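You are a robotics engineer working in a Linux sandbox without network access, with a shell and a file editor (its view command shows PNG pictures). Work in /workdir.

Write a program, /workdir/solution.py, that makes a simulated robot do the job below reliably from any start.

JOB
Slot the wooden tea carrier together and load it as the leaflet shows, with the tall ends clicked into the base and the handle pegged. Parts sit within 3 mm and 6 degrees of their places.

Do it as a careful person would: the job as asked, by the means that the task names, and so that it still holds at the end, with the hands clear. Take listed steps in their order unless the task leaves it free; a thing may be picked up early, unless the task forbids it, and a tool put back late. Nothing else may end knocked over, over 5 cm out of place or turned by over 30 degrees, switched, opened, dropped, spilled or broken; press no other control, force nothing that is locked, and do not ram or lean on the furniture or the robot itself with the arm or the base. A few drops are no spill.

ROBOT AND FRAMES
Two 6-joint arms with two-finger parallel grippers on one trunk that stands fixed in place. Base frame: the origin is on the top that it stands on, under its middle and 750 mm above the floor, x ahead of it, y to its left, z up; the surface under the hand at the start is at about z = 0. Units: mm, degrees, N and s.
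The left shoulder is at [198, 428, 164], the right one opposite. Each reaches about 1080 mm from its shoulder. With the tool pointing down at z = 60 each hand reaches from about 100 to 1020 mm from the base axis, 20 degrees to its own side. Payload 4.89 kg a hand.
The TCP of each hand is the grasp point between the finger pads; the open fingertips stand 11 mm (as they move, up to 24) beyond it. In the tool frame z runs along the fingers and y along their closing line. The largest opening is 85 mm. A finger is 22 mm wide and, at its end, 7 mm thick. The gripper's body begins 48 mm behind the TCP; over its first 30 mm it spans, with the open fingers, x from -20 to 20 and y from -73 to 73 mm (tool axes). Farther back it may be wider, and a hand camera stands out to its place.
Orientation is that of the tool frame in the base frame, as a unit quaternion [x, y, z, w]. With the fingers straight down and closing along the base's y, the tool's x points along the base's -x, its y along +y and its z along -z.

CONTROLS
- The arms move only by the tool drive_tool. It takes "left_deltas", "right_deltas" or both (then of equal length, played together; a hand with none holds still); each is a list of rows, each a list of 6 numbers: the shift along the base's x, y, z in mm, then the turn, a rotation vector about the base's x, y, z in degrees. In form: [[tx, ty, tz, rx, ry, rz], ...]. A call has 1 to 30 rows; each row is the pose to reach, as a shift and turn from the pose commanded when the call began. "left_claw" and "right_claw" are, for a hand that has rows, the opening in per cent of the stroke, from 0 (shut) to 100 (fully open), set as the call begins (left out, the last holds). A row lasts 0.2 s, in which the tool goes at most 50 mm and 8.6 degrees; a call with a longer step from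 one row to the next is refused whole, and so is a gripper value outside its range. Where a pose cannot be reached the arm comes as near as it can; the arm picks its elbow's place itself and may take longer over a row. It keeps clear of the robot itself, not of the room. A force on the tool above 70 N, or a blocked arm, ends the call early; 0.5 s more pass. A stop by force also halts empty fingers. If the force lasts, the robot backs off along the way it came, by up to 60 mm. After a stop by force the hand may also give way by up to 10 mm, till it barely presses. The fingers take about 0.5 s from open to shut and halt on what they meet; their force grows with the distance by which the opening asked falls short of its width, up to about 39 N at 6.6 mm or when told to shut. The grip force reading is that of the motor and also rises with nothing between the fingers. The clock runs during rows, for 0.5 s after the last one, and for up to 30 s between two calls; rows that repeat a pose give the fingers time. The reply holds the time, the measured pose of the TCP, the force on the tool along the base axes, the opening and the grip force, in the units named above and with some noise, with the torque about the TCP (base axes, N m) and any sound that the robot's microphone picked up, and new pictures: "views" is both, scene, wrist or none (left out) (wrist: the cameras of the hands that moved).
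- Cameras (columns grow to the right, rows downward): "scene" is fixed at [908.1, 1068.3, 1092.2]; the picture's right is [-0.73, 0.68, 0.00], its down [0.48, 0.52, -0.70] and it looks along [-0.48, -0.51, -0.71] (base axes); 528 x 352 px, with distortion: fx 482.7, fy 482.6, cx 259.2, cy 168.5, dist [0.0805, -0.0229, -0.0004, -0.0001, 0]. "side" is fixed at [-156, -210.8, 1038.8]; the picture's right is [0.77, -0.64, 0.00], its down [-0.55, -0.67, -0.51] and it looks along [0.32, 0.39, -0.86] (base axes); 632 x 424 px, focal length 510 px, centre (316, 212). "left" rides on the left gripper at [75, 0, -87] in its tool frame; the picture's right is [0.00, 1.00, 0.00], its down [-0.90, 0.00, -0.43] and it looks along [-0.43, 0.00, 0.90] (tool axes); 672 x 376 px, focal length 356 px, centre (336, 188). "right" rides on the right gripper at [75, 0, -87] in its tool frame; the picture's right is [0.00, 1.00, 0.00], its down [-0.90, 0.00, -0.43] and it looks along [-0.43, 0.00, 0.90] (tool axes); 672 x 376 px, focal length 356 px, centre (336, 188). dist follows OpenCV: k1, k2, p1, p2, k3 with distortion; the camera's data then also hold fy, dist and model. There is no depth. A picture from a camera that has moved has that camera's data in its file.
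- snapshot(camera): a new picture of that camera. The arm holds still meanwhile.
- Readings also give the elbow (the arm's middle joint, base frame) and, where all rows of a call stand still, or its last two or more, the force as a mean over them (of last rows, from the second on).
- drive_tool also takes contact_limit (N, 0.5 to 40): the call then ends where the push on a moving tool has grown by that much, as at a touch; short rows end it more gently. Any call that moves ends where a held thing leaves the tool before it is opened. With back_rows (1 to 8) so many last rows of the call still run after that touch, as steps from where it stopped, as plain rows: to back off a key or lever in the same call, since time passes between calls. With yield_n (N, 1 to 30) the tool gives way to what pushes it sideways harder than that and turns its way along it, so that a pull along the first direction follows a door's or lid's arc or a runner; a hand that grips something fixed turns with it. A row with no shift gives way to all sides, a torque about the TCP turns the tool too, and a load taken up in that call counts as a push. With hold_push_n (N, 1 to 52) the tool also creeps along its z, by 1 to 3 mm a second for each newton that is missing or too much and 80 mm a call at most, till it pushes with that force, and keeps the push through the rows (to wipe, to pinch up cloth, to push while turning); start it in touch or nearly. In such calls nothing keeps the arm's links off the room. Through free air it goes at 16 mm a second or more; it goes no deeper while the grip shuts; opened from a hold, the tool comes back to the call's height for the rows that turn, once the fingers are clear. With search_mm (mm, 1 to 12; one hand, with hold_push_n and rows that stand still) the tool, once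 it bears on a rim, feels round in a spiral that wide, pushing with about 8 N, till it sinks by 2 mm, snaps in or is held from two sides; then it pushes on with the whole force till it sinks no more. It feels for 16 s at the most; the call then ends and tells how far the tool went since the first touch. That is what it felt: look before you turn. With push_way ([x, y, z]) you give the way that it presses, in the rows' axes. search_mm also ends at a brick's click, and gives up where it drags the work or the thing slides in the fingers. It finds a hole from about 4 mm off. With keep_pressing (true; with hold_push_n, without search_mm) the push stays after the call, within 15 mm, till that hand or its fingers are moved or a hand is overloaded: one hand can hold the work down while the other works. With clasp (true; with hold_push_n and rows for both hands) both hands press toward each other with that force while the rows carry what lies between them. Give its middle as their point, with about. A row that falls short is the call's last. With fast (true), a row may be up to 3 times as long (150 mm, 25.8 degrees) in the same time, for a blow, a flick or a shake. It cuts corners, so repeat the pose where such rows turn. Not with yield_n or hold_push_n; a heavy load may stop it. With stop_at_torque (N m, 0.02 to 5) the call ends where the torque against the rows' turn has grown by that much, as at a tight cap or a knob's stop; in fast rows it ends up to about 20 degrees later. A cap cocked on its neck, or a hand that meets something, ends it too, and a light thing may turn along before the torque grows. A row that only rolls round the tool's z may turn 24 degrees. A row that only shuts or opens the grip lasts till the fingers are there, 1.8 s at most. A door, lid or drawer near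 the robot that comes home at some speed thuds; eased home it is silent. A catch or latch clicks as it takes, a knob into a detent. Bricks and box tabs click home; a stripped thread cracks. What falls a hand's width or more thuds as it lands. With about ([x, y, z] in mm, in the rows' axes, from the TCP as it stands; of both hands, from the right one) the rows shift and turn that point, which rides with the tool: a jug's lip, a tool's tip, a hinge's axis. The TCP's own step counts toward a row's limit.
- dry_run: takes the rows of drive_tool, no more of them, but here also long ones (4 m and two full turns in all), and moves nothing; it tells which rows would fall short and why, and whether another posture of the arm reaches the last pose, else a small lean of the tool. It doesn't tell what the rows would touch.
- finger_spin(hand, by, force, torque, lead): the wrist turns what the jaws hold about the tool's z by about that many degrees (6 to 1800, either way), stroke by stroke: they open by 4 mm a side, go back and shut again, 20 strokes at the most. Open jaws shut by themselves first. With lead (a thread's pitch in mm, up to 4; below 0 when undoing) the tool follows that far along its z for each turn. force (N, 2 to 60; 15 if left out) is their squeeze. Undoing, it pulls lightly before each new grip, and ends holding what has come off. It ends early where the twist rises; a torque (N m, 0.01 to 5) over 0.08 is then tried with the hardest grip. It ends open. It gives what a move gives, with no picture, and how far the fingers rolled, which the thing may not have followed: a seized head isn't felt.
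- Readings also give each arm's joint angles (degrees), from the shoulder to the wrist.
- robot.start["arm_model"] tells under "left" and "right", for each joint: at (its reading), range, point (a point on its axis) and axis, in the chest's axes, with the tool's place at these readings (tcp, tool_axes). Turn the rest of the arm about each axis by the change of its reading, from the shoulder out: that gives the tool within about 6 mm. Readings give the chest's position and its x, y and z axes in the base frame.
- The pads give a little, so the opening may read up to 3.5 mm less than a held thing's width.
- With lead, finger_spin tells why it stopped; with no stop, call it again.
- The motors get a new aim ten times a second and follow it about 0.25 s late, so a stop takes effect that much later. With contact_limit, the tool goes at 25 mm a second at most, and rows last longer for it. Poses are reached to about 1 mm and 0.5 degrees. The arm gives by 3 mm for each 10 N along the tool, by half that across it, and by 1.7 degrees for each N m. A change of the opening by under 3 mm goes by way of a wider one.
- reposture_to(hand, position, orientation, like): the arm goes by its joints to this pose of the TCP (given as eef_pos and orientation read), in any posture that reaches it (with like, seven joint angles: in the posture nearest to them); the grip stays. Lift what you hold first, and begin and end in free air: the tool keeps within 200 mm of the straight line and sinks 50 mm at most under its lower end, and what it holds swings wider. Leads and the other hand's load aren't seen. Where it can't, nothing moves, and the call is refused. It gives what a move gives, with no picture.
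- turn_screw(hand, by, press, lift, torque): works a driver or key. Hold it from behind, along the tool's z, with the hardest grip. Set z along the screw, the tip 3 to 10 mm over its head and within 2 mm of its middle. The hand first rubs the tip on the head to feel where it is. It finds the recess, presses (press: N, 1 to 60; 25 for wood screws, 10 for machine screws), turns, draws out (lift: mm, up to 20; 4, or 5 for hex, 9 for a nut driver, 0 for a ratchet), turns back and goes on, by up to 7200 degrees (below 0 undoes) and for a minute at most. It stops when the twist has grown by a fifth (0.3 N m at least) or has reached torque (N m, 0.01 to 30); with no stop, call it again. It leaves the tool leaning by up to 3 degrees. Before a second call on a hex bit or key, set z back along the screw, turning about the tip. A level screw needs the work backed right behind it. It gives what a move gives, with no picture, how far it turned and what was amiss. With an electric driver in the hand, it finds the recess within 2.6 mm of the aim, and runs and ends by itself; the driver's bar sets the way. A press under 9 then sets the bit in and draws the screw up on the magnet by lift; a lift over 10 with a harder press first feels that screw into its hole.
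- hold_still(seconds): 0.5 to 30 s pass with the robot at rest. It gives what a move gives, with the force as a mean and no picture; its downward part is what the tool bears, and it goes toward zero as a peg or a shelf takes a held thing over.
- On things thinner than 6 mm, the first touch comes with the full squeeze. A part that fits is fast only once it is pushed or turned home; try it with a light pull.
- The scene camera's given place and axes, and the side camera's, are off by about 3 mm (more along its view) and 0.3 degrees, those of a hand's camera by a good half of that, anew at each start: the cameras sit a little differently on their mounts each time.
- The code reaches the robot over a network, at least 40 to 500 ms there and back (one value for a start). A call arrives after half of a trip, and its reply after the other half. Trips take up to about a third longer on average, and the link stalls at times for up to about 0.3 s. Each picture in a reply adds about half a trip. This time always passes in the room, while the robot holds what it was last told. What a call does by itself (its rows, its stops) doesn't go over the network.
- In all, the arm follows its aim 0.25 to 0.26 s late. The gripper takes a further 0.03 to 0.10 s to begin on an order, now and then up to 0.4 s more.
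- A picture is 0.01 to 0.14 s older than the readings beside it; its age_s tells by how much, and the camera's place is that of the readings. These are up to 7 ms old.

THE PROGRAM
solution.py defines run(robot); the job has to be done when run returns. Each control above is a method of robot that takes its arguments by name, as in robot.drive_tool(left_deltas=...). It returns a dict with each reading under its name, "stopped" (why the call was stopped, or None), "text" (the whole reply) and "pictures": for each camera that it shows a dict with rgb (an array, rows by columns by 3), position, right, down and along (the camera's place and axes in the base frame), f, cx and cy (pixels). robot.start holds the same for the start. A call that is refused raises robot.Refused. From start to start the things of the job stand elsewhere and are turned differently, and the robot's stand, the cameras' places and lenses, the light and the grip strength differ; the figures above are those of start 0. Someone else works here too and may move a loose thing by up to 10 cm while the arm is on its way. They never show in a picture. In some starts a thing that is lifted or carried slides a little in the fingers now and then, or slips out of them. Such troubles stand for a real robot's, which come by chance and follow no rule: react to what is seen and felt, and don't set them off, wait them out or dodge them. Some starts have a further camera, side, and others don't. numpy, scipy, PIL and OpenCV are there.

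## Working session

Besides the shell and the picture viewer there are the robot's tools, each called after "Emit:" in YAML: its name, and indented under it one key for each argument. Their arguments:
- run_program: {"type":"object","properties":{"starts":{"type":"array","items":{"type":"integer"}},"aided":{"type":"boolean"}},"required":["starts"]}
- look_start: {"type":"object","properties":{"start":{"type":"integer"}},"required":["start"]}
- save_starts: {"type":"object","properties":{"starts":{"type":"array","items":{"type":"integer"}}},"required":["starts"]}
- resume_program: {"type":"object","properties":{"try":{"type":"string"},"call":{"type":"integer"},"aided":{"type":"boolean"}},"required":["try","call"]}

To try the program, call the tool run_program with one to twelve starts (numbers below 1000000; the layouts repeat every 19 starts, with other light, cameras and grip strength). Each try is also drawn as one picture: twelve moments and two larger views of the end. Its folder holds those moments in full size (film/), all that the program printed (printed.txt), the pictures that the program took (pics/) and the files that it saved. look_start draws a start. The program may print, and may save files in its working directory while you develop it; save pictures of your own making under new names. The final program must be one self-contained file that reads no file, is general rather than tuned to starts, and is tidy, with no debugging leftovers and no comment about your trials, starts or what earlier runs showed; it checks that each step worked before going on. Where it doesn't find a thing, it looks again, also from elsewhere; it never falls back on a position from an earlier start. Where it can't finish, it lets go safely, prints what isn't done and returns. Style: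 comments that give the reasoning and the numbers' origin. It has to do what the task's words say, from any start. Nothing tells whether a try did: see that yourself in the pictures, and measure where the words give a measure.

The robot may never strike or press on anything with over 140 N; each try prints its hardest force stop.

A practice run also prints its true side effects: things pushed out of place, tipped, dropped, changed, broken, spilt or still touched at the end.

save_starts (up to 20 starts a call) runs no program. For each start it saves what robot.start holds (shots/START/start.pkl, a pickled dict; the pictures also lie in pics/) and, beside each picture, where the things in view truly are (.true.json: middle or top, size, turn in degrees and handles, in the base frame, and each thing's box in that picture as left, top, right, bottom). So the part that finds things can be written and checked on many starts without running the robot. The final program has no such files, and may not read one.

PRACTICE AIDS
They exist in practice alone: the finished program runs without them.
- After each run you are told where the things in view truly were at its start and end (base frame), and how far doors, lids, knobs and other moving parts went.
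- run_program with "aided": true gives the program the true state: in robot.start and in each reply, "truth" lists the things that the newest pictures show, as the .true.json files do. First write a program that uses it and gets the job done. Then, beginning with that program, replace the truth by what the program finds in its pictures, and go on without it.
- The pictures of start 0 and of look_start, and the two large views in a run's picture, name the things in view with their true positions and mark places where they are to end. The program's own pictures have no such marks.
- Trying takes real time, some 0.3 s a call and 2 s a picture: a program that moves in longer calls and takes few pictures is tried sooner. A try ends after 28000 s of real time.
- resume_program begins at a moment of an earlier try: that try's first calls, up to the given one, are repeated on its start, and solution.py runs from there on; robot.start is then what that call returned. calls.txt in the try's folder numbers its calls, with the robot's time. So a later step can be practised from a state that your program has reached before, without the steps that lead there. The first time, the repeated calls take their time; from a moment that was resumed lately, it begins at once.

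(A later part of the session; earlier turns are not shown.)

```bash
cd /workdir && wc -l src/*.py && ls dev x && cat src/e_find.py
```

```text
   423 src/a_geometry.py
   207 src/b_arms.py
   358 src/c_motion.py
   284 src/d_vision.py
   400 src/e_find.py
   259 src/f_eyes.py
   385 src/g_plan.py
   673 src/h_job.py
  2989 total
dev:
b0.py
b1.py
b2.py
b3.py
b4.py
base.py
blob.py
c1.py
cases.pkl
crop.py
drop.py
e1.py
e2.py
e3.py
e4.py
e5.py
ed.py
fake.py
g1.py
g2.py
g3.py
g4.py
k1.py
k2.py
k3.py
k4.py
kall.sh
lg.sh
lidz.py
log.py
map.py
ms.sh
n1.py
off.py
p1.py
replay.py
s1.py
s2.py
sheet.py
show.py
state.py
t1.py
t2.py
t3.py
tr.py
truth.py
util.py
vt.py
x1.py
x2.py
x3.py
x4.py
x5.py

x:
e1.py
p1.py
p2.py
p3.py
p4.py


# ---------------------------------------------------------------------------------------------
# Finding things anywhere on the table
# ---------------------------------------------------------------------------------------------

TABLE = (-100.0, 740.0), (-640.0, 920.0)  # x and y of the part that is searched
# Edges agree by 0.5 to 0.9 where a thing is, by 0.3 if it is far and dim, and by 0.45 at the
# most where another thing mimics it from afar.
DOUBTFUL, PRESENT, SURE = 0.25, 0.38, 0.55

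# Colours as ranges of log(red / blue) and log(red / green), wide enough for the cameras' casts.
TINTS = {CUP: ((-0.2, 0.6), (-0.2, 0.2)), CREAMER: ((-0.25, 0.9), (-0.2, 0.4)),
         POT: ((-2, -0.15), (-1, 0)), LID: ((-2, -0.3), (-1, -0.1)),
         PEG: ((0.3, 1.6), (0.1, 0.7)), RAIL: ((0.3, 2), (0.42, 2)), TALL_END: ((0.4, 2), (0.2, 0.9)),
         **dict.fromkeys((CROSS, CENTRE, BAR), ((0.12, 1.1), (-0.02, 0.4)))}


def tinted(shape, colours):
    """Which of the colours a thing may have."""
    levels = np.log(colours + 14.0)
    tints, (low, high) = levels[..., :1] - levels[..., [2, 1]], np.transpose(TINTS[shape])
    return np.all((tints > low) & (tints < high), -1)


def ring_points(radius, z):
    return [(radius * np.cos(a), radius * np.sin(a), z) for a in np.arange(12) * np.pi / 6]


SKINS = {CUP: ring_points(26, 68), CREAMER: ring_points(21, 74), POT: ring_points(25, 58),
         LID: ring_points(18, 8), PEG: ring_points(2, 40), RAIL: beads((-100, 0, 41), (100, 0, 41), 20)}


def right_colour(views, thing, things):
    """Whether a thing has its colour in most of the views that show it."""
    if thing.shape not in SKINS:
        return True
    points, right = apply(thing.pose, SKINS[thing.shape]), []
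    for view in views:
        seen = view.sees(points, [other for other in things if other is not thing])
        columns, rows = np.round(view.project(points[seen])).astype(int).T
        right += list(tinted(thing.shape, view.rgb[rows, columns]))
    return len(right) > 0 and np.mean(right) > 0.4


class Chart:
    """The views redrawn on the table's grid as if all in them lay at one height. What truly
    lies at that height falls on the same cells in all of them."""

    def __init__(self, views, things, height, region, cell=2.0):
        self.cell = cell
        self.xs, self.ys = (np.arange(low, high, cell) for low, high in region)
        points = np.stack(np.meshgrid(self.xs, self.ys, [height]), -1)[:, :, 0]
        self.edges = np.zeros(points.shape[:2], np.complex64)
        self.count = np.zeros(points.shape[:2], np.float32)
        self.warmth = np.zeros(points.shape[:2], np.float32)  # red above blue, as of bare wood
        for view in views:
            coarse = points[2::5, 2::5]
            seen = view.sees(coarse.reshape(-1, 3), things).reshape(coarse.shape[:2])
            seen = cv2.resize(seen.astype(np.float32), points.shape[1::-1]) > 0.7
            if seen.any():
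                box = ndimage.find_objects(seen.astype(int))[0]
                rgb = cv2.remap(view.rgb, view.project(points[box]).astype(np.float32), None,
                                cv2.INTER_LINEAR, borderMode=cv2.BORDER_REPLICATE)
                self.edges[box] += seen[box] * (edge_field(rgb) @ (1, 1j))
                self.warmth[box] += seen[box] * (rgb[..., 0].astype(float) - rgb[..., 2])
                self.count[box] += seen[box]

    def agreement(self, points, tangents):
        """For a pattern of edges put down at each cell: the summed agreement, and the count."""
        cells = np.round(points[:, :2] / self.cell).astype(int)
        reach = np.abs(cells).max()
        kernel = np.zeros((2 * reach + 1, 2 * reach + 1), np.complex64)
        kernel[cells[:, 1] + reach, cells[:, 0] + reach] = -(tangents[:, :2] @ (1, 1j)) ** 2

        def spread(values, weights):
            return cv2.filter2D(np.ascontiguousarray(values), -1, np.ascontiguousarray(weights),
                                borderType=cv2.BORDER_CONSTANT)

        return np.array([spread(self.edges.real, kernel.real) + spread(self.edges.imag, kernel.imag),
                         spread(self.count, np.abs(kernel))])

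    def peaks(self, scores, least, yaws=0):
        """Poses on the table where the scores are highest for 12 mm around, the best first."""
        tops = (scores == ndimage.maximum_filter(scores, int(24 / self.cell))) & (scores > least)
        rows, columns = np.argwhere(tops)[np.argsort(-scores[tops])[:80]].T
        yaws = np.broadcast_to(yaws, scores.shape)[rows, columns]
        return [pose(x, y, 0, yaw) for x, y, yaw in zip(self.xs[columns], self.ys[rows], yaws)]


class Kit:
    """Things that stand together, as (shape, pose in the first one's frame); the heights of
    their clearest edges, and the turn after which they look the same."""

    def __init__(self, members, heights, period=0, number=1):
        self.members, self.heights, self.period, self.number = members, heights, period, number
        self.shape = members[0][0]

    def at(self, frame):
        group = [Thing(shape, frame @ offset) for shape, offset in self.members]
        for thing in group:
            thing.group, thing.fallen = group, tilt_of(frame) > 45
        return group

    def pattern(self, height):
        """Points and tangents of the level top edges at one height."""
        rows = [np.c_[apply(offset, shape.samples[:, :3]), shape.samples[:, 3:6] @ offset[:3, :3].T]
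                [np.maximum(shape.samples[:, 8], shape.samples[:, 11]) > 0.9] for shape, offset in self.members]
        rows = np.vstack(rows)
        rows = rows[np.abs(rows[:, 2] - height) < 1.5]
        return rows[:, :3], rows[:, 3:]


HERE = np.eye(4)
KITS = [Kit([(BASE, HERE)], [18], 180),
        Kit([(END_RACK, HERE)] + [(TALL_END if abs(y) > 20 else CROSS, pose(0, y, RACK_FLOOR))
                                  for y in (-60, -20, 20, 60)], [18, 57], 180),
        Kit([(RAIL_RACK, HERE)] + [(CENTRE if y < 0 else RAIL, pose(0, y, RACK_FLOOR))
                                   for y in (-40, 0, 40)], [18, 47], 360),
        Kit([(BAR, pose(z=BAR_REST))], [38], 180), Kit([(BAR_RACK, HERE)], [24], 180),
        Kit([(CUP, HERE)], [68], number=4), Kit([(POT, HERE)], [58]), Kit([(LID, HERE)], [10, 26]),
        Kit([(CREAMER, HERE)], [74]), Kit([(PEG, HERE)], [], number=2)]
LYING = pose(z=7, pitch=90) @ pose(z=-36)  # a peg on its side, about the middle of its head


def edge_guesses(views, things, kit, region):
    """A list, in a list, of the poses at which a kit's top edges agree best with the charts."""
    layers = [(Chart(views, things, height, region, 3.5 if kit.period else 2.0), *kit.pattern(height))
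              for height in kit.heights]
    chart = layers[0][0]
    best, best_yaw = np.full(chart.count.shape, -1.0), np.zeros(chart.count.shape)
    for yaw in np.arange(0, min(kit.period, 180) or 1, 3.0):
        turn = pose(yaw=yaw)
        total, count = sum(layer.agreement(apply(turn, points), apply(turn, tangents))
                           for layer, points, tangents in layers)
        scores = total / (count + 0.5 * sum(len(points) for _, points, _ in layers))
        best_yaw[scores > best] = yaw
        best = np.maximum(best, scores)
    return [chart.peaks(best, 0.1, best_yaw)]


def peg_guesses(views, things, region):
    """Lists of poses of a standing and of a lying peg, where a spot of its head's size is warmer
    than its surroundings. It is too small to be told by its edges alone."""
    guesses = []
    for height, posture in ((40, HERE), (7, LYING)):
        chart = Chart(views, things, height, region)
        spot, around = (cv2.GaussianBlur(chart.warmth, (0, 0), width / chart.cell)
                        / (cv2.GaussianBlur(chart.count, (0, 0), width / chart.cell) + 0.2) for width in (4, 14))
        guesses.append([at @ posture for at in chart.peaks((spot - around) * (chart.count > 0), 6)])
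    return guesses


def overlaps(thing, others):
    """Whether a thing would stand inside one of the others."""
    low, high = thing.shape.low, thing.shape.high
    core = [(low + high) / 2 + (high - low) * np.array(share) for share in itertools.product(
        (-0.3, 0, 0.3), (-0.3, 0, 0.3), (-0.4, 0, 0.3))]
    return gaps_to(others, np.c_[apply(thing.pose, core), np.ones(len(core))][None])[0] < 0


def fit_on_table(views, group, things, reach, swing):
    """Fits things that stand or lie on the table as one, within `reach` mm and `swing` degrees
    of their poses, and returns how well their edges then agree."""
    first = group[0]
    frame = pose(*(apply(first.pose, (0, 0, 36)) if first.shape is PEG else first.middle)[:2])
    body = Body(group, [4, 4, 0, 0, 0, swing and 10], frame)
    scan(views, body, things, [reach, reach, 0, 0, 0, swing])
    fit(views, [body], things)
    return support(views, group, things)


def sightings(views, things, kit, region=TABLE):
    """(agreement, things) for the places among the known things where a kit seems to stand,
    the likeliest first."""
    found = []
    for guesses in edge_guesses(views, things, kit, region) if kit.heights else peg_guesses(views, things, region):
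        free = (guess for guess in guesses if not overlaps(kit.at(guess)[0], things))
        for guess in itertools.islice(free, kit.number + (1 if kit.period else 3)):
            swing = 180 if kit.shape is CREAMER or tilt_of(guess) > 45 else 3 if kit.period else 0
            for turn in (0, 180) if kit.period == 360 else (0,):
                group = kit.at(guess @ pose(yaw=turn))
                score = fit_on_table(views, group, things, 5, swing)
                if all(right_colour(views, thing, things + group) for thing in group):
                    found.append((score, group))
    return sorted(found, key=lambda sighting: -sighting[0])


def find_leaflet(views):
    """The leaflet, as the place of a white border with something darker outside; or None."""
    def border(inset):
        up = np.array([0.5, 0, 0.866])
        corners = [up * v + Y * u for u, v in ((inset - 210, 300), (inset - 210, inset),
                                               (210 - inset, inset), (210 - inset, 300))]
        return np.vstack([np.linspace(start, end, 11) for start, end in zip(corners, corners[1:])])

    frames = pose(520, 140) @ grid_of([140, 600, 0, 0, 0, 12], [8, 12, 1, 1, 1, 3])
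    total = np.zeros((2, len(frames)))
    for view in views:
        white = view.rgb.min(2) / np.float32(255)
        for part in np.array_split(np.arange(len(frames)), 8):
            inner, outer = (view.project(border(inset) @ frames[part, :3, :3].transpose(0, 2, 1)
                                         + frames[part, None, :3, 3]).astype(np.float32) for inset in (10, -10))
            seen = view.inside(inner) & view.inside(outer)
            step = cv2.remap(white, inner, None, cv2.INTER_LINEAR) - cv2.remap(white, outer, None, cv2.INTER_LINEAR)
            total[:, part] += np.sum(step * seen, 1), np.sum(seen, 1)
    leaflet = Thing(LEAFLET, frames[np.argmax(total[0] / (total[1] + 20))])
    return leaflet if fit_on_table(views, [leaflet], [], 14, 3) > PRESENT else None


def find_in_hand(views, body, things):
    """Puts a held thing, whose body has the tool's frame, where it shows best. Between the pads
    it can only slide and turn in their plane; a small slide is likelier than a large one."""
    start, swing, tried = body.frame, body.spread[4], []
    for ranges, pixels in (([8, 0, 8, 0, 1.5 * swing, 0], 2.5), ([24, 0, 18, 0, 12 * swing, 0], 4.5)):
        body.place(start)
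        scan(views, body, things, ranges, pixels)
        scan(views, body, things, [2, 0, 2, 0, swing / 2, 0], 1.2)
        tried.append((support(views, body.members, things) - 0.1 * len(tried), body.frame))
        if tried[0][0] > SURE:
            break
    body.place(max(tried, key=lambda option: option[0])[1])
    body.prior = body.frame


# ---------------------------------------------------------------------------------------------
# Finding a thing that has fallen, and may lie any way up on anything
# ---------------------------------------------------------------------------------------------

def out_of_place(view, things):
    """For each pixel, from 0 to 1, how unlike it is to the known thing that should show there.
    Darker does not count, for that is mostly shadow."""
    behind = np.zeros(view.size[::-1], np.int32)
    solids = [(apply(thing.pose, solid.corners), number)
              for number, thing in enumerate(things, 1) for solid in thing.shape.solids]
    for corners, number in sorted(solids, key=lambda solid: solid[0][:, 2].max()):
        if apply(inv(view.camera), corners)[:, 2].min() > 5:
            cv2.fillConvexPoly(behind, cv2.convexHull(np.round(view.project(corners)).astype(np.int32)), number)
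    red, green, blue = np.log(cv2.GaussianBlur(view.rgb, (0, 0), 0.7) + 14.0).transpose(2, 0, 1)
    colours, odds = np.dstack([red - green, green - blue, red]), np.zeros(behind.shape)
    for number in np.unique(behind):
        off = colours[behind == number] - np.median(colours[behind == number], 0)
        usual = np.maximum(3.7 * np.median(np.abs(off), 0), (0.07, 0.09, 0.45))  # 2.5 deviations
        odds[behind == number] = np.sum((np.maximum(off, (-9, -9, 0)) / usual) ** 2, 1) ** 2
    return odds / (1 + odds)


def clues_in(view, shape, things):
    """A copy of a view for a search. Its field keeps the edges that the known things do not
    account for, and gains a third layer for what is out of place and has the sought colour."""
    solid = [thing for thing in things if thing.shape.round or thing.shape in (LEAFLET, MAST)]
    pixels = np.stack(np.meshgrid(*(np.arange(1.5, size, 4) for size in view.size)), -1)
    rays = apply(view.camera, np.insert((pixels - view.centre) / view.f, 2, 1, 2) * 1500).reshape(-1, 3)
    free = in_sight(view.camera[:3, 3], rays, [*view.hands, *solid], view.links).reshape(pixels.shape[:2])
    free = cv2.resize(ndimage.minimum_filter(free, 2).astype(np.uint8), view.size)
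    coloured = tinted(shape, cv2.GaussianBlur(view.rgb, (0, 0), 0.7))
    strange = free * coloured * out_of_place(view, things)
    for thing in (thing for thing in things if thing not in solid and len(thing.shape.samples)):
        for pixel in view.project(edges_in(view, [thing], things)[0]):
            cv2.circle(free, np.round(pixel).astype(int), 3, 0, -1)
    edges = view.field * free[..., None]
    edges -= cv2.GaussianBlur(edges, (0, 0), 25) * free[..., None]  # the wood's grain
    edges *= np.where(ndimage.maximum_filter(coloured, 5), 1, 0.3)[..., None]
    view = copy.copy(view)
    view.field = np.dstack([edges, strange]).astype(np.float32)
    return view


class Search:
    """Guesses at the pose of a thing's middle. Each climbs to its own best, while the views are
    blurred less and less and the worse guesses drop out."""

    ROUNDS = (1200, 6), (500, 4), (200, 2.5), (60, 1.3)  # guesses kept, and blur in mm

    def __init__(self, views, shape, things, region, random):
        self.shape, self.region, self.random = shape, region, random
        clues, middle = [clues_in(view, shape, things) for view in views], np.r_[np.mean(region, 1), 0]
        self.views = {blur: [view.blurred(blur * view.f / norm(view.camera[:3, 3] - middle)) for view in clues]
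                      for _, blur in self.ROUNDS}
        edges = shape.samples
        if shape.round:
            edges = np.vstack([np.hstack(shape.edges_seen_from(300 * (X + up * Z))[:2]) for up in (-1, 1)])
        self.edges = random.permutation(np.c_[edges[:, :3] - shape.middle, edges[:, 3:]])
        inner = random.uniform(shape.low, shape.high, (2000, 3))
        self.inner = inner[shape.distance(inner) < -2] - shape.middle

    def scores(self, poses, blur=ROUNDS[-1][1]):
        """The agreement of the edges, with a bonus for covering what is out of place."""
        edges, total, cover = self.edges[:int(400 / blur)], np.zeros((2, len(poses))), 0
        inner = self.inner[:int(100 / blur)] @ poses[:, :3, :3].transpose(0, 2, 1) + poses[:, None, :3, 3]
        for view in self.views[blur]:
            eye = np.einsum("nij,ni->nj", poses[:, :3, :3], view.camera[:3, 3] - poses[:, :3, 3])
            if self.shape.round:  # its contour is that for an eye on its x, so it is spun toward the eye
                spins = twist(np.degrees(np.arctan2(eye[:, 1:2], eye[:, :1])) * np.eye(6)[5])
                total += agreement(view, edges[:, :3], edges[:, 3:6], poses @ spins)
            else:
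                facing = [eye @ normals.T > np.sum(normals * edges[:, :3], 1) for normals in np.hsplit(edges, 4)[2:]]
                total += agreement(view, edges[:, :3], edges[:, 3:6], poses, np.logical_or(*facing))
            cover += cv2.remap(view.field, view.project(inner).astype(np.float32), None, cv2.INTER_NEAREST)[..., 2]
        return (total[0] / (total[1] + len(edges)) + min(0.4, 0.8 / blur) * cover.mean(1) / len(self.views[blur])
                + 0.01 * np.minimum(inner[..., 2].min(1), 0))

    def strewn(self, count):
        """Poses in which the thing may have come to rest. Half of them are flat on one side, and
        most have their lowest point on the table, or on the base or a rack."""
        shape, random = self.shape, self.random
        flat = Rotation.from_rotvec(random.uniform(-np.pi, np.pi, (count // 2, 1)) * Z)
        flat *= Rotation.create_group("O")[random.integers(24, size=count // 2)]
        turns = Rotation.concatenate([flat, Rotation.random(count // 2, random)])
        lowest = (turns.as_matrix()[:, 2] @ (shape.corners - shape.middle).T).min(1)
        return twist(np.c_[random.uniform(*np.transpose(self.region), (count, 2)),
                           random.choice([0, 0, 0, 18, 18, 35, 55, 70], count) - lowest, turns.as_rotvec(degrees=True)])

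    def steps(self, count, size):
        """Changes of a few of the six numbers, from a third of the size to 12 times as much. The
        turns are about the thing's corners and edges, so that one edge can stay where it fits."""
        half, random = (self.shape.high - self.shape.low) / 2, self.random
        strides = np.r_[1, 1, 1, np.degrees(1 / np.sqrt(half @ half - half ** 2))]  # 1 mm at its ends
        steps = twist(random.normal(0, size, (count, 6)) * strides * (random.random((count, 6)) < 0.4)
                      * 10 ** random.uniform(-0.5, 1.1, (count, 1)))
        pivots = half * random.integers(-1, 2, (count, 3))
        steps[:, :3, 3] += pivots - np.einsum("nij,nj->ni", steps[:, :3, :3], pivots)
        return steps

    def best(self, count):
        """So many of the best poses that differ from each other."""
        def top(poses, keep, blur):
            return poses[np.argsort(-self.scores(poses, blur))[:keep]]

        batches = 4 + int(np.prod(np.ptp(self.region, 1)) / 100 ** 2)
        poses = np.vstack([top(self.strewn(30000), 200, self.ROUNDS[0][1]) for _ in range(batches)])
        for keep, blur in self.ROUNDS:
            poses = top(poses, keep, blur)
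            for _ in range(12):
                tries = poses[:, None] @ self.steps(16 * len(poses), blur).reshape(-1, 16, 4, 4)
                tries[:, 0] = poses
                scores = self.scores(tries.reshape(-1, 4, 4), blur).reshape(-1, 16)
                poses = tries[np.arange(len(poses)), scores.argmax(1)]
        found = []
        for at in top(poses, *self.ROUNDS[-1]):
            if all(norm(at[:3, 3] - T[:3, 3]) > 8 or abs(at[:3, 2] @ T[:3, 2]) < 0.97 for T in found):
                found.append(at)
        return found[:count]


def unrest(thing, things):
    """How far a thing is from being at rest: in the air, sunk into something, or with its middle
    beside all that bears it. Upright, it may stand in a slot that the solids leave filled."""
    gaps = gaps_to([GROUND, *things], thing.balls[:, None])
    borne = cv2.convexHull(thing.balls[gaps < max(gaps.min(), 0) + 6, :2].astype(np.float32))
    sunk = 0 if tilt_of(thing.pose) < 6 and thing.pose[2, 3] > -2 else -gaps.min()
    return max(gaps.min() - 2, sunk - 3, 0) + max(-cv2.pointPolygonTest(borne, thing.middle[:2], True) - 4, 0)


def squared(shape, frame):
    """A pose of a thing's middle, turned about its top till the nearest of its axes is upright."""
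    up = frame[2, :3]
    axis = np.sign(up) * (np.abs(up) == np.abs(up).max())
    if shape.round and not axis[2]:
        axis = unit(up * (1, 1, 0))
    top = axis * (shape.high - shape.middle)
    turn = unit(np.cross(axis, up)) * np.degrees(np.arccos(min(axis @ up, 1)))
    return frame @ pose(*top) @ twist(np.r_[0, 0, 0, turn]) @ pose(*-top)


def fit_fallen(views, thing, things, region, hints, random):
    """Puts a thing where it shows best, in a region or near one of the poses that are hinted at.
    Returns how well its edges then agree."""
    shape, results = thing.shape, []
    search = Search(views, shape, things, region, random)
    # It looks much the same turned over; and a hidden foot lets an upright board seem to lean.
    frames = [at @ pose(roll=roll) for at in search.best(6) for roll in (0, 90 if shape is BAR else 180)]
    starts = [(frame, False) for frame in frames] + [(squared(shape, frame), True) for frame in frames]
    for frame, square in starts + [(at @ pose(*shape.middle), tilt_of(at) < 1) for at in hints]:
        thing.pose = frame @ pose(*-shape.middle)
        swings = np.array([5, 5, 5 * (shape is CREAMER or not shape.round)])
        if square and not shape.round:
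            swings = np.where(np.abs(frame[2, :3]) > 0.9, 5, 0.3)
        body = Body([thing], [4, 4, 4, *swings], frame)
        if square or shape is CREAMER:
            scan(views, body, things, [3, 3, 3, 0, 0, 0] if shape.round else [14, 3, 3, 0, 0, 0])
        if shape is CREAMER:
            scan(views, body, things, [0, 0, 0, 0, 0, 180])
        fit(views, [body], things)
        if right_colour(views, thing, things):
            agreed, likely = support(views, [thing], things), np.abs(body.frame[2, :3]).max() > 0.998
            merit = agreed + search.scores(body.frame[None])[0] + 0.1 * likely - 0.015 * min(unrest(thing, things), 15)
            results.append((merit, agreed, thing.pose))
    _, agreed, thing.pose = max(results, key=lambda result: result[0], default=(0, 0, thing.pose))
    return agreed


def canonical(shape, at):
    """Of the poses that look like `at`, the one that the grips are made for: the bar with its
    top up, and a round thing with its y level."""
    if shape is BAR and at[2, 2] < 0:
        return at @ pose(z=14, roll=180)
    if shape.round and shape is not CREAMER:
        return at @ pose(yaw=np.degrees(np.arctan2(at[2, 1], at[2, 0])))
    return at
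```

```bash
cd /workdir && cat src/f_eyes.py && cat dev/log.py && cat dev/b2.py
```

```text
# ---------------------------------------------------------------------------------------------
# Looking about
# ---------------------------------------------------------------------------------------------

CAMERA_TILT = 25.5  # of a hand camera's view against the fingers
SURVEY_HEIGHT = 520.0  # 1.5 mm a pixel, so that a peg's head is 10 pixels wide


class Eyes:
    """Takes the cameras where they can see, and keeps the things' poses up to date."""

    def __init__(self, rig):
        self.rig, self.robot = rig, rig.robot
        self.spots = np.array([(x, y, 30.0) for x in range(-90, 671, 40) for y in range(-590, 811, 40)])

    def look(self, arm):
        picture = self.rig.listen(self.robot.snapshot(camera=arm.name))["pictures"][arm.name]
        arm.tool = moved(camera_pose(picture) @ inv(arm.lens), arm.level * Z)  # the newest reading
        if arm.held:
            arm.held.pose = arm.tool @ arm.grip
        return View(arm, self.rig.other(arm), picture)

    def vantages(self, arm, points, distances, downs, heading, subject, runs):
        """Yields (cost, arm, tool pose) from which the arm's camera sees the points, the best first.

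        The camera stands at one of the distances, looks down at one of the angles, and as nearly
        along one of the headings as it can. `runs` are what the other arm has to do meanwhile.
        """
        rig, other, middle = self.rig, self.rig.other(arm), points.mean(0)
        tools, costs = [], []
        for yaw, (i, down), (j, distance) in itertools.product(
                range(0, 360, 15), enumerate(downs), enumerate(distances)):
            # The fingers hang into the picture, so the subject goes 8 degrees below its middle.
            tool = tool_at(0, 0, 0, yaw, 98 - down - CAMERA_TILT)
            eye = middle - distance * pose(yaw=yaw, pitch=down)[:3, 0]
            tools.append(moved(tool, eye - (tool @ arm.lens)[:3, 3]))
            askew = min((abs(wrap(yaw - wanted)) for wanted in heading), default=0)
            costs.append(6 * i + 4 * j + (askew * np.cos(np.radians(down)) / 10) ** 2)
        angles = arm.solve(tools)
        costs = np.array(costs) + 0.04 * norm(angles - arm.q) + (60 if arm.held else 0)
        picture = self.robot.start["pictures"][arm.name]
        things = [thing for thing in rig.things if thing not in subject]
        partner = None if other.held else rig.post(other)  # an empty arm can be sent away
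        clear, found = runs and rig.clear_of(other, runs), []
        for k in np.argsort(costs)[:np.isfinite(costs).sum()]:
            while found and found[0][0] <= costs[k]:
                cost, best = heapq.heappop(found)
                yield cost, arm, tools[best]
            if rig.slack(arm, angles[k], partner=partner)[0] < 3:
                continue
            sight = Sight(arm, other, tools[k], angles[k], picture)
            if not other.held:
                sight.hands.pop()
            hidden = 1 - sight.sees(points, things).mean()
            if hidden < 0.7 and (not runs or clear(angles[k])):
                heapq.heappush(found, (costs[k] + 100 * hidden, k))
        yield from ((cost, arm, tools[k]) for cost, k in sorted(found))

    def view_of(self, arms, points, distances, downs, heading=(), subject=(), runs=()):
        """A picture of the points by whichever of the arms sees them best, in a list that is
        empty if none can."""
        options = [self.vantages(arm, points, distances, downs, heading, subject, runs) for arm in arms]
        for _, arm, tool in itertools.islice(heapq.merge(*options, key=lambda option: option[0]), 6):
            try:
                self.rig.travel(arm, tool, alone=bool(self.rig.other(arm).held))
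            except NoWay:
                continue
            return [self.look(arm)]
        return []

    def next_survey_view(self, earlier, region=TABLE):
        """Takes the picture that adds the most to the earlier ones of a region of the table."""
        rig, options = self.rig, []
        low, high = np.transpose(region)
        spots = self.spots[np.all((self.spots[:, :2] > low) & (self.spots[:, :2] < high), 1)]
        wanted = np.ones(len(spots))
        for view in earlier:
            near = np.minimum(600 / norm(spots - view.camera[:3, 3]), 1) ** 4
            wanted *= 1 - 0.7 * near * view.sees(spots, KEEP_OUT)
        # A shoulder that turns outward sweeps low over the table, where the tall ends may stand.
        wary = not any(thing.shape is TALL_END for thing in rig.things)
        for arm in rig.arms:
            tools = []
            for x, y, yaw, down in itertools.product(range(50, 501, 150), range(-550, 751, 130),
                                                     range(0, 360, 30), (90, 70)):
                tool = tool_at(0, 0, 0, yaw, 98 - down - CAMERA_TILT)
                tools.append(moved(tool, (x, y, SURVEY_HEIGHT) - (tool @ arm.lens)[:3, 3]))
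            angles = arm.solve(tools)
            picture = self.robot.start["pictures"][arm.name]
            sight = Sight(arm, rig.other(arm), arm.tool, arm.q, picture)
            for tool, q in zip(tools, angles):
                if q[0] > (-45 if wary else -120):
                    sight.mount = tool @ arm.lens
                    worth = wanted * np.minimum(600 / norm(spots - sight.mount[:3, 3]), 1) ** 4
                    worth *= sight.inside(sight.project(spots), 15) / (1 + norm(q - arm.q) / 1000)
                    worth *= min([1] + [0.2 + norm(view.mount[:3, 3] - sight.mount[:3, 3]) / 300
                                        for view in earlier])
                    options.append((worth.sum(), worth, arm, tool, q))
        options.sort(key=lambda option: -option[0])
        tried = []
        for most, worth, arm, tool, q in options[:400]:
            if tried and 0.8 * most < max(option[0] for option in tried):
                break
            if rig.slack(arm, q)[0] > 0:
                sight = Sight(arm, rig.other(arm), tool, q, self.robot.start["pictures"][arm.name])
                tried.append((worth[sight.sees(spots, KEEP_OUT)].sum(), arm, tool))
        for _, arm, tool in sorted(tried, key=lambda option: -option[0])[:8]:
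            try:
                rig.travel(arm, tool, alone=True)
            except NoWay:
                continue
            return self.look(arm)
        raise Trouble("no hand can get a further view of the table")

    def calibrate(self, base):
        """Measures how each camera sits on its mount, and each arm's height error.

        The base is the gauge: it must come out the same from above and from two sides, and flat
        on the table.
        """
        rig = self.rig
        corners = apply(base.pose, [(x, y, BASE_TOP) for x in (-134, 0, 134) for y in (-98, 0, 98)])
        for arm in rig.arms:
            toward = np.degrees(np.arctan2(*(base.middle - arm.hub)[1::-1]))
            views = []
            for downs, turn in (((85, 75), 0), ((52, 62, 72), -65), ((52, 62, 72), 65)):
                views += self.view_of([arm], corners, (320, 370, 430), downs, [toward + turn], [base])
            if not views:
                raise Trouble(f"the {arm.name} hand can get no view of the base")
            body = Body([base], [5, 5, 3, 0.3, 0.3, 2])
            scan(views[:1], body, rig.things, [9, 9, 0, 0, 0, 3])
            fit(views, [body], rig.things, [Mount(views)], (4, 2, 1, 0.5, 0.5))
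            if support(views, [base], rig.things) < PRESENT:
                raise Trouble("the base is not where it was seen")
            arm.eye, arm.level = views[0].correction, -base.pose[2, 3]
            arm.tool, arm.aim = moved(arm.tool, arm.level * Z), moved(arm.aim, arm.level * Z)
            base.pose = pose(*base.pose[:2, 3], 0, yaw_of(base.pose))

    def survey(self):
        """Finds all that is on the table, large things first so that they mask the small."""
        rig = self.rig
        for arm in rig.arms:
            rig.line(arm, moved(arm.tool, (420 - arm.tool[2, 3]) * Z))
        rig.things = [Thing(Shape("leaflet's side", [block(400, 800, -700, 900, 0, 280)]), HERE)]
        views, leaflet = [], None
        while len(views) < 7 or leaflet is None:
            if len(views) == 14:
                raise Trouble("the leaflet is nowhere to be seen")
            views.append(self.next_survey_view(views))
            leaflet = find_leaflet(views) if len(views) >= 7 else None
        rig.things = [leaflet]
        for kit in KITS[:2]:
            self.find(kit, views)
        self.calibrate(rig.things[1])
        for view in views:
            view.mount, view.correction = moved(view.mount, view.arm.level * Z), view.arm.eye
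        for kit in KITS[2:]:
            bar = [thing for thing in rig.things if thing.shape is BAR]
            self.find(kit, views, around([bar[0].middle], 150) if kit.shape is BAR_RACK else TABLE)
        centre = [thing for thing in rig.things if thing.shape is CENTRE]
        scan(views, Body(centre), rig.things, [20, 0, 0, 0, 0, 0], 0.7)  # its slot is 40 mm too long

    def find(self, kit, views, region=TABLE, tries=8):
        """Adds the things of a kit that are not yet known. Doubtful ones get a closer look, and
        while one is missing the region is viewed from further places."""
        rig, doubted = self.rig, []
        for _ in range(tries):
            for score, group in sightings(views, KEEP_OUT + rig.things, kit, region) if views else ():
                if score < DOUBTFUL or overlaps(group[0], rig.things + doubted):
                    continue
                if score > SURE or self.closer_look(group):
                    rig.things += group
                    if sum(thing.shape is kit.shape for thing in rig.things) >= kit.number:
                        return group
                else:
                    doubted.append(group[0])
            views.append(self.next_survey_view(views, region))
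        raise Trouble(f"a {kit.shape.name} is nowhere to be seen")

    def find_again(self, group, near):
        """Finds things that were moved or dropped: in the region `near`, else anywhere."""
        first, views = group[0], []
        with self.rig.imagining(without=group):
            for region, count in ((near, 3), (near, 5), (TABLE, 10), (TABLE, 14)):
                while len(views) < count:
                    with self.rig.imagining(besides=[] if first.fallen else group):
                        views.append(self.next_survey_view(views, region))
                    if self.find_standing(group, views, region):
                        return
                if len(group) == 1 and self.find_fallen(first, views, region):
                    return
        raise Trouble(f"the {first.name} is nowhere to be seen")

    def find_standing(self, group, views, region):
        first = group[0]
        kit = next((kit for kit in KITS if kit.shape is first.shape), None)
        if kit is None or first.fallen and first.shape is not PEG:  # a peg is best told by its colour
            return False
        if len(group) > 1:
            kit = Kit([(thing.shape, inv(first.pose) @ thing.pose) for thing in group], kit.heights, 360)
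        for score, found in sightings(views, KEEP_OUT + self.rig.things, kit, region)[:1]:
            if score > SURE or score > DOUBTFUL and self.closer_look(found):
                for thing, twin in zip(group, found):
                    thing.pose, thing.fallen = twin.pose, twin.fallen
                return True
        return False

    def find_fallen(self, thing, views, region):
        """Looks for a thing that may lie any way up, and makes sure of it from three sides."""
        rig, things = self.rig, KEEP_OUT + self.rig.things
        if fit_fallen(views, thing, things, region, rig.random) < DOUBTFUL:
            return False
        with rig.imagining(besides=[thing]):
            close = [view for heading in (0, 120, 240) for view in self.close_view([thing], (58, 68, 48), [heading])]
        region = around([thing.middle], 40)
        if fit_fallen(close if len(close) > 2 else close + views, thing, things, region, rig.random) < PRESENT:
            views += close
            return False
        thing.pose = canonical(thing.shape, thing.pose)
        thing.fallen = tilt_of(thing.pose) > 8 or thing.pose[2, 3] > 4
        if not thing.fallen:
            thing.pose = pose(*thing.pose[:2, 3], 0, yaw_of(thing.pose))
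        return True

    def close_view(self, group, downs, heading=()):
        """A list with a picture of the things' tops by whichever hand sees them best."""
        corners = [apply(thing.pose, thing.shape.box) for thing in group]
        points = np.vstack([some[np.argsort(-some[:, 2])[:4]] for some in corners])
        distances = (300, 350, 420) if group[0].shape.round else (400, 460)
        return self.view_of(self.rig.arms, points, distances, downs, heading, group)

    def closer_look(self, group):
        with self.rig.imagining(besides=group):
            views = self.close_view(group, (70, 85, 55))
        return bool(views) and self.confirm(group, views)

    def locate(self, arm, group):
        """Fits things to a picture from where the hand is, else to one from a better place.
        Returns whether the hands have stayed where they were."""
        if self.confirm(group, [self.look(arm)]):
            return True
        if not self.closer_look(group):
            raise Missing(group)
        return False

    def confirm(self, group, views, reach=9.0):
        """Fits things that stand on the table as one, near where they are believed to be.
        Returns whether they are there; if not, the belief stays."""
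        things, before = self.rig.things, [thing.pose for thing in group]
        first = group[0]
        swing = 3 if not first.shape.round else 12 if tilt_of(first.pose) > 20 else 180 * (first.shape is CREAMER)
        if (fit_on_table(views, group, things, reach, swing) > PRESENT
                and right_colour(views, first, things)):
            return True
        for thing, old in zip(group, before):
            thing.pose = old
        return False


# ---- development log (not part of the final program) ----
import pickle, time, base64, zlib, io, traceback, builtins
np.set_printoptions(precision=1, suppress=True, linewidth=200)
LOG = None
def log(*a):
    global LOG
    LOG = LOG or open('log.txt', 'a')
    builtins.print(*a, file=LOG, flush=True)
def print(*a):
    log('>>', *a)
    if a[0].startswith('Giving up'): log(traceback.format_exc())
    if 'is in its place' not in a[0] and SAID.get(a[0][:40], 0) < 2: builtins.print(f'#{Counting.it.n}', a[0][:110])
    SAID[a[0][:40]] = SAID.get(a[0][:40], 0) + 1
SAID = {}
def pp(T): return np.r_[T[:3,3],Rotation.from_matrix(T[:3,:3]).as_euler('ZYX',degrees=True)].round(1)
class Counting:
    def __init__(s, robot, n=0): s.r, s.n, s.start, s.Refused, s.seen = robot, n, robot.start, robot.Refused, {}; Counting.it = s; s.t0 = time.time(); s.truths = {}
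    def __getattr__(s, name):
        f = getattr(s.r, name)
        def call(**k):
            out = f(**k); s.n += 1; s.last = out
            if name != 'snapshot':
                a = 'left' if 'left_deltas' in k else 'right'
                extra = [l for l in out['text'].splitlines() if ':' not in l[:24] or l.startswith(('heard', 'stopped', 'note'))]
                log(f'   #{s.n} t{out["time_s"]:.0f}', a[0], len(k[a + '_deltas']), {q: v for q, v in k.items() if 'deltas' not in q} or '', np.array(out[a + '_eef_pos']), 'F', np.array(out[a + '_force']), 'gap', out[a + '_finger_gap'], *extra)
            else:
                log(f'   #{s.n} snap', k['camera'])
                if out.get('truth'): s.truths[s.n] = out['truth']; pickle.dump(out['truth'], open(f'truth_{s.n}.pkl', 'wb'))
            return out
        return call
def _named():
    g = {k: v for k, v in globals().items() if isinstance(v, (type, Shape, Thing)) and getattr(v, '__module__', None) == Thing.__module__}
    return g
def save_state(job):
    ids = {id(v): k for k, v in _named().items()}; ids[id(job.rig.robot)] = 'ROBOT'
    class P(pickle.Pickler):
        def persistent_id(s, o): return ids.get(id(o))
    pics = {k: {q: v for q, v in p.items() if q != 'rgb'} for k, p in job.rig.robot.start['pictures'].items()}
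    with open(f'state_{job.rig.robot.n}.pkl', 'wb') as f: P(f).dump((job, pics))
def load_state(robot, data):
    g = dict(_named(), ROBOT=robot)
    class U(pickle.Unpickler):
        def persistent_load(s, k): return g[k]
    job, pics = U(io.BytesIO(data)).load()
    robot.start = dict(robot.start, pictures={k: dict(p, rgb=np.zeros((376, 672, 3), np.uint8)) for k, p in pics.items()})
    return job
def shot(view, members, things, name, s=2):
    im = cv2.resize(view.rgb[:, :, ::-1], None, fx=s, fy=s, interpolation=cv2.INTER_CUBIC)
    P, _, _ = edges_in(view, list(members), things)
    for p in (view.project(P) + .5) * s - .5: cv2.circle(im, tuple(np.round(p * 8).astype(int)), 6, (0, 255, 0), -1, cv2.LINE_AA, 3)
    cv2.imwrite(name + '.jpg', im[::-1, ::-1])
def wrapped(cls, name):
    def deco(g):
        f = getattr(cls, name); setattr(cls, name, lambda *a, **k: g(f, *a, **k))
    return deco
@wrapped(Job, 'step')
def _(f, s):
    Counting.it.job = s; save_state(s); log(f'== step at #{s.rig.robot.n} real {time.time() - s.rig.robot.t0:.0f}s cpu {time.process_time():.0f}s'); return f(s)
@wrapped(Hands, 'grasp')
def _(f, s, plan, r):
    log('GRASP', plan.thing.name, pp(plan.thing.pose), plan.arm.name, 'grip', pp(plan.grip.tool), *(('to', plan.place.host.name, pp(plan.place.at), 'drop', plan.place.drop) if plan.place else ['rough']))
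    h = f(s, plan, r); log(' grasped at', pp(plan.thing.pose), 'hold off', untwist(h @ plan.grip.tool)); return h
def dump(name, obj):
    ids = {id(v): k for k, v in _named().items()}; ids[id(Counting.it)] = 'ROBOT'
    class P(pickle.Pickler):
        def persistent_id(s, o): return ids.get(id(o))
    with open(name + '.pkl', 'wb') as f: P(f).dump(obj)
View.__getstate__ = lambda s: {k: v for k, v in s.__dict__.items() if k not in ('rgb', 'light', 'field')}
def _copy_view(s): v = object.__new__(View); v.__dict__.update(s.__dict__); return v
View.__copy__ = _copy_view
@wrapped(Eyes, 'look')
def _(f, s, arm):
    v = f(s, arm); v.call = s.rig.robot.n; v.position = np.array(s.rig.robot.last['pictures'][arm.name]['position']); return v
def truth_line(thing, views):
    "true offset of a thing from the base, beside the believed one"
    ts = [t for v in views for t in Counting.it.truths.get(v.call, ())]
    base = [t for t in ts if t['name'] == 'grooved base']; b = [t for t in Counting.it.job.rig.things if t.shape is BASE][0]
    ts = [t for t in ts if thing.name.split()[-1] in t['name'].split()[1:] and norm(np.array(t['centre']) - thing.middle) < 30]
    if not ts or not base: return ''
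    t = min(ts, key=lambda t: norm(np.array(t['centre']) - thing.middle))
    R = pose(yaw=yaw_of(b.pose))[:3, :3]
    true = R.T @ (np.array(t['centre']) - base[-1]['centre']); mine = R.T @ (thing.middle - b.middle)
    return f"TRUE {true} tilt {t['tilt']} yaw {wrap(t['yaw'] - base[-1]['yaw'], 180):.0f} mine-true {mine - true} tilt {tilt_of(thing.pose):.1f}"
@wrapped(Hands, 'measure')
def _(f, s, plan, views, **k):
    dump(f'm{s.rig.robot.n}', (s, plan, views, k))
    g, h = plan.arm.grip, plan.place.host.pose; f(s, plan, views, **k); T = s.rig.things
    log(f' measured m{s.rig.robot.n}', plan.thing.name, len(views), 'slip', untwist(plan.arm.grip @ inv(g)), 'host', untwist(inv(h) @ plan.place.host.pose)[[0, 1, 2, 5]], 'sup', np.array([100 * support([v], [plan.thing], T) for v in views]).astype(int), 'goal', pp(inv(plan.goal) @ plan.thing.pose), truth_line(plan.thing, views))
    for k, v in enumerate(views): shot(v, plan.place.host.group + [plan.thing], T, f'm{s.rig.robot.n}_{k}')
for _name in ('lower', 'slide', 'peg'):
    @wrapped(Hands, _name)
    def _(f, s, plan, _name=_name):
        ok = f(s, plan); log(' ', _name, ok, pp(inv(plan.goal) @ plan.thing.pose)); return ok
@wrapped(Hands, 'peg_top')
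def _(f, s, plan):
    h = f(s, plan); log(' peg top', round(h, 1)); return h
@wrapped(Job, 'error_of')
def _(f, s, thing, views):
    dump(f'c{s.rig.robot.n}_{thing.name[:3]}', (s, thing, views))
    e = f(s, thing, views)
    log(f' error c{s.rig.robot.n}', thing.name, len(views), None if e is None else round(e, 2), pp(inv(s.carrier[0].pose @ s.places[thing]) @ thing.pose)[:4], 'sup', round(support(views, [thing], s.rig.things), 2), truth_line(thing, views))
    for k, v in enumerate(views): shot(v, s.carrier, s.rig.things, f'c{s.rig.robot.n}_{k}')
    return e
@wrapped(Job, 'mend')
def _(f, s, thing):
    print(f'mend {thing.name} {s.errors.get(thing, 0):.2f}'); f(s, thing)
@wrapped(Eyes, 'confirm')
def _(f, s, group, views, *a):
    b = group[0].pose; ok = f(s, group, views, *a)
    log(' confirm', group[0].name, ok, untwist(inv(b) @ group[0].pose)[[0, 1, 5]], round(support(views, group, s.rig.things), 2)); return ok
def truth_near(thing, views):
    ts = [t for v in views for t in Counting.it.truths.get(v.call, ()) if thing.name.split()[-1] in t['name'].split()[1:] and 'rack' not in t['name']]
    t = min(ts, key=lambda t: norm(np.array(t['centre']) - thing.middle) - 300 * (t['tilt'] > 8), default=None)
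    return t and f"TRUE {t['centre']} tilt {t['tilt']} yaw {t['yaw']} mine-true {thing.middle - t['centre']}"
_fit_fallen = fit_fallen
def fit_fallen(views, thing, things, region, random):
    name = f'f{Counting.it.n}'; dump(name, (thing, things, views, region)); t0 = time.process_time()
    score = _fit_fallen(views, thing, things, region, random)
    log(' fallen', name, thing.name, len(views), f'score {score:.2f} cpu {time.process_time() - t0:.0f}', thing.middle, f'tilt {tilt_of(thing.pose):.0f}', truth_near(thing, views))
    for k, v in enumerate(views[:3]): shot(v, [thing], things, f'{name}_{k}')
    return score
@wrapped(Hands, 'hand_over')
def _(f, s, give, take):
    log('HANDOVER', give.thing.name, pp(give.goal), 'taker grip', pp(take.grip.tool)); f(s, give, take)
@wrapped(Eyes, 'survey')
def _(f, s):
    f(s)
    for t in s.rig.things:
        if t is t.group[0]: log(' found', t.name, pp(t.pose))
    for a in s.rig.arms: log(' eye', a.name, untwist(a.eye), round(a.level, 1))
_run = run
def run(robot):
    if 'BLOB' in globals():
        robot = Counting(robot, CALL); job = load_state(robot, zlib.decompress(base64.b64decode(BLOB))); job.rig.read(robot.start)
        Eyes.survey = lambda s: None
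        globals()['Job'] = lambda robot: job
    else:
        robot = Counting(robot)
    try: _run(robot)
    finally: log(f'== end at #{robot.n} real {time.time() - robot.t0:.0f}s cpu {time.process_time():.0f}s')
"b2.py [patch.py] [filter]: runs fit_fallen on the recorded cases whose region holds the thing"
exec(open('/workdir/dev/off.py').read())
import multiprocessing as mp
cv2.setNumThreads(1)
for a in sys.argv[1:]:
    if a.endswith('.py'): exec(open(a).read())
FILT=[a for a in sys.argv[1:] if not a.endswith('.py')]
def one(c):
    run,name,kind,centre,tilt,nv=c
    thing,things,views,region=undump(run,name)
    inside=all(lo-5<x<hi+5 for x,(lo,hi) in zip(centre,region))
    if not inside and 'out' not in FILT: return None
    t0=time.process_time(); s=fit_fallen(views,thing,things,region,[],np.random.default_rng(1))
    e=thing.middle-centre; t=tilt_of(thing.pose); dt=min(abs(t-tilt),abs(180-t-tilt) if kind in('handle bar',) or 45<tilt<135 else 999)
    return run[1:3]+':'+run.split('start')[1]+name, kind.split()[-1][:4], inside, norm(e)<4.5 and dt<9, s, time.process_time()-t0, e, t, tilt
cases=[c for c in load('/workdir/dev/cases.pkl') if c[5]<=6 and not(c[0]=='032_start58' and c[2]=='peg') and not(c[0]=='032_start64' and 186<int(c[1][1:])<300)]
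F=[f for f in FILT if f!='out']
if F: cases=[c for c in cases if any(re.search(f,c[0][1:3]+':'+c[0].split('start')[1]+c[1]+' '+c[2]) for f in F)]
with mp.Pool(2) as p: R=[r for r in p.map(one,cases,1) if r]
for r in R:
    if not r[3] or F: print(r[0],r[1],'OK' if r[3] else 'BAD' if r[2] else 'out',f'{r[4]:.2f}',r[6].round(),f'tilt {r[7]:.0f}/{r[8]:.0f}')
print('ok',sum(r[3] for r in R if r[2]),'of',sum(r[2] for r in R),'cpu',round(np.mean([r[5] for r in R]),1),'scores of ok',np.percentile([r[4] for r in R if r[3]] or [0],[0,10,50]))
```

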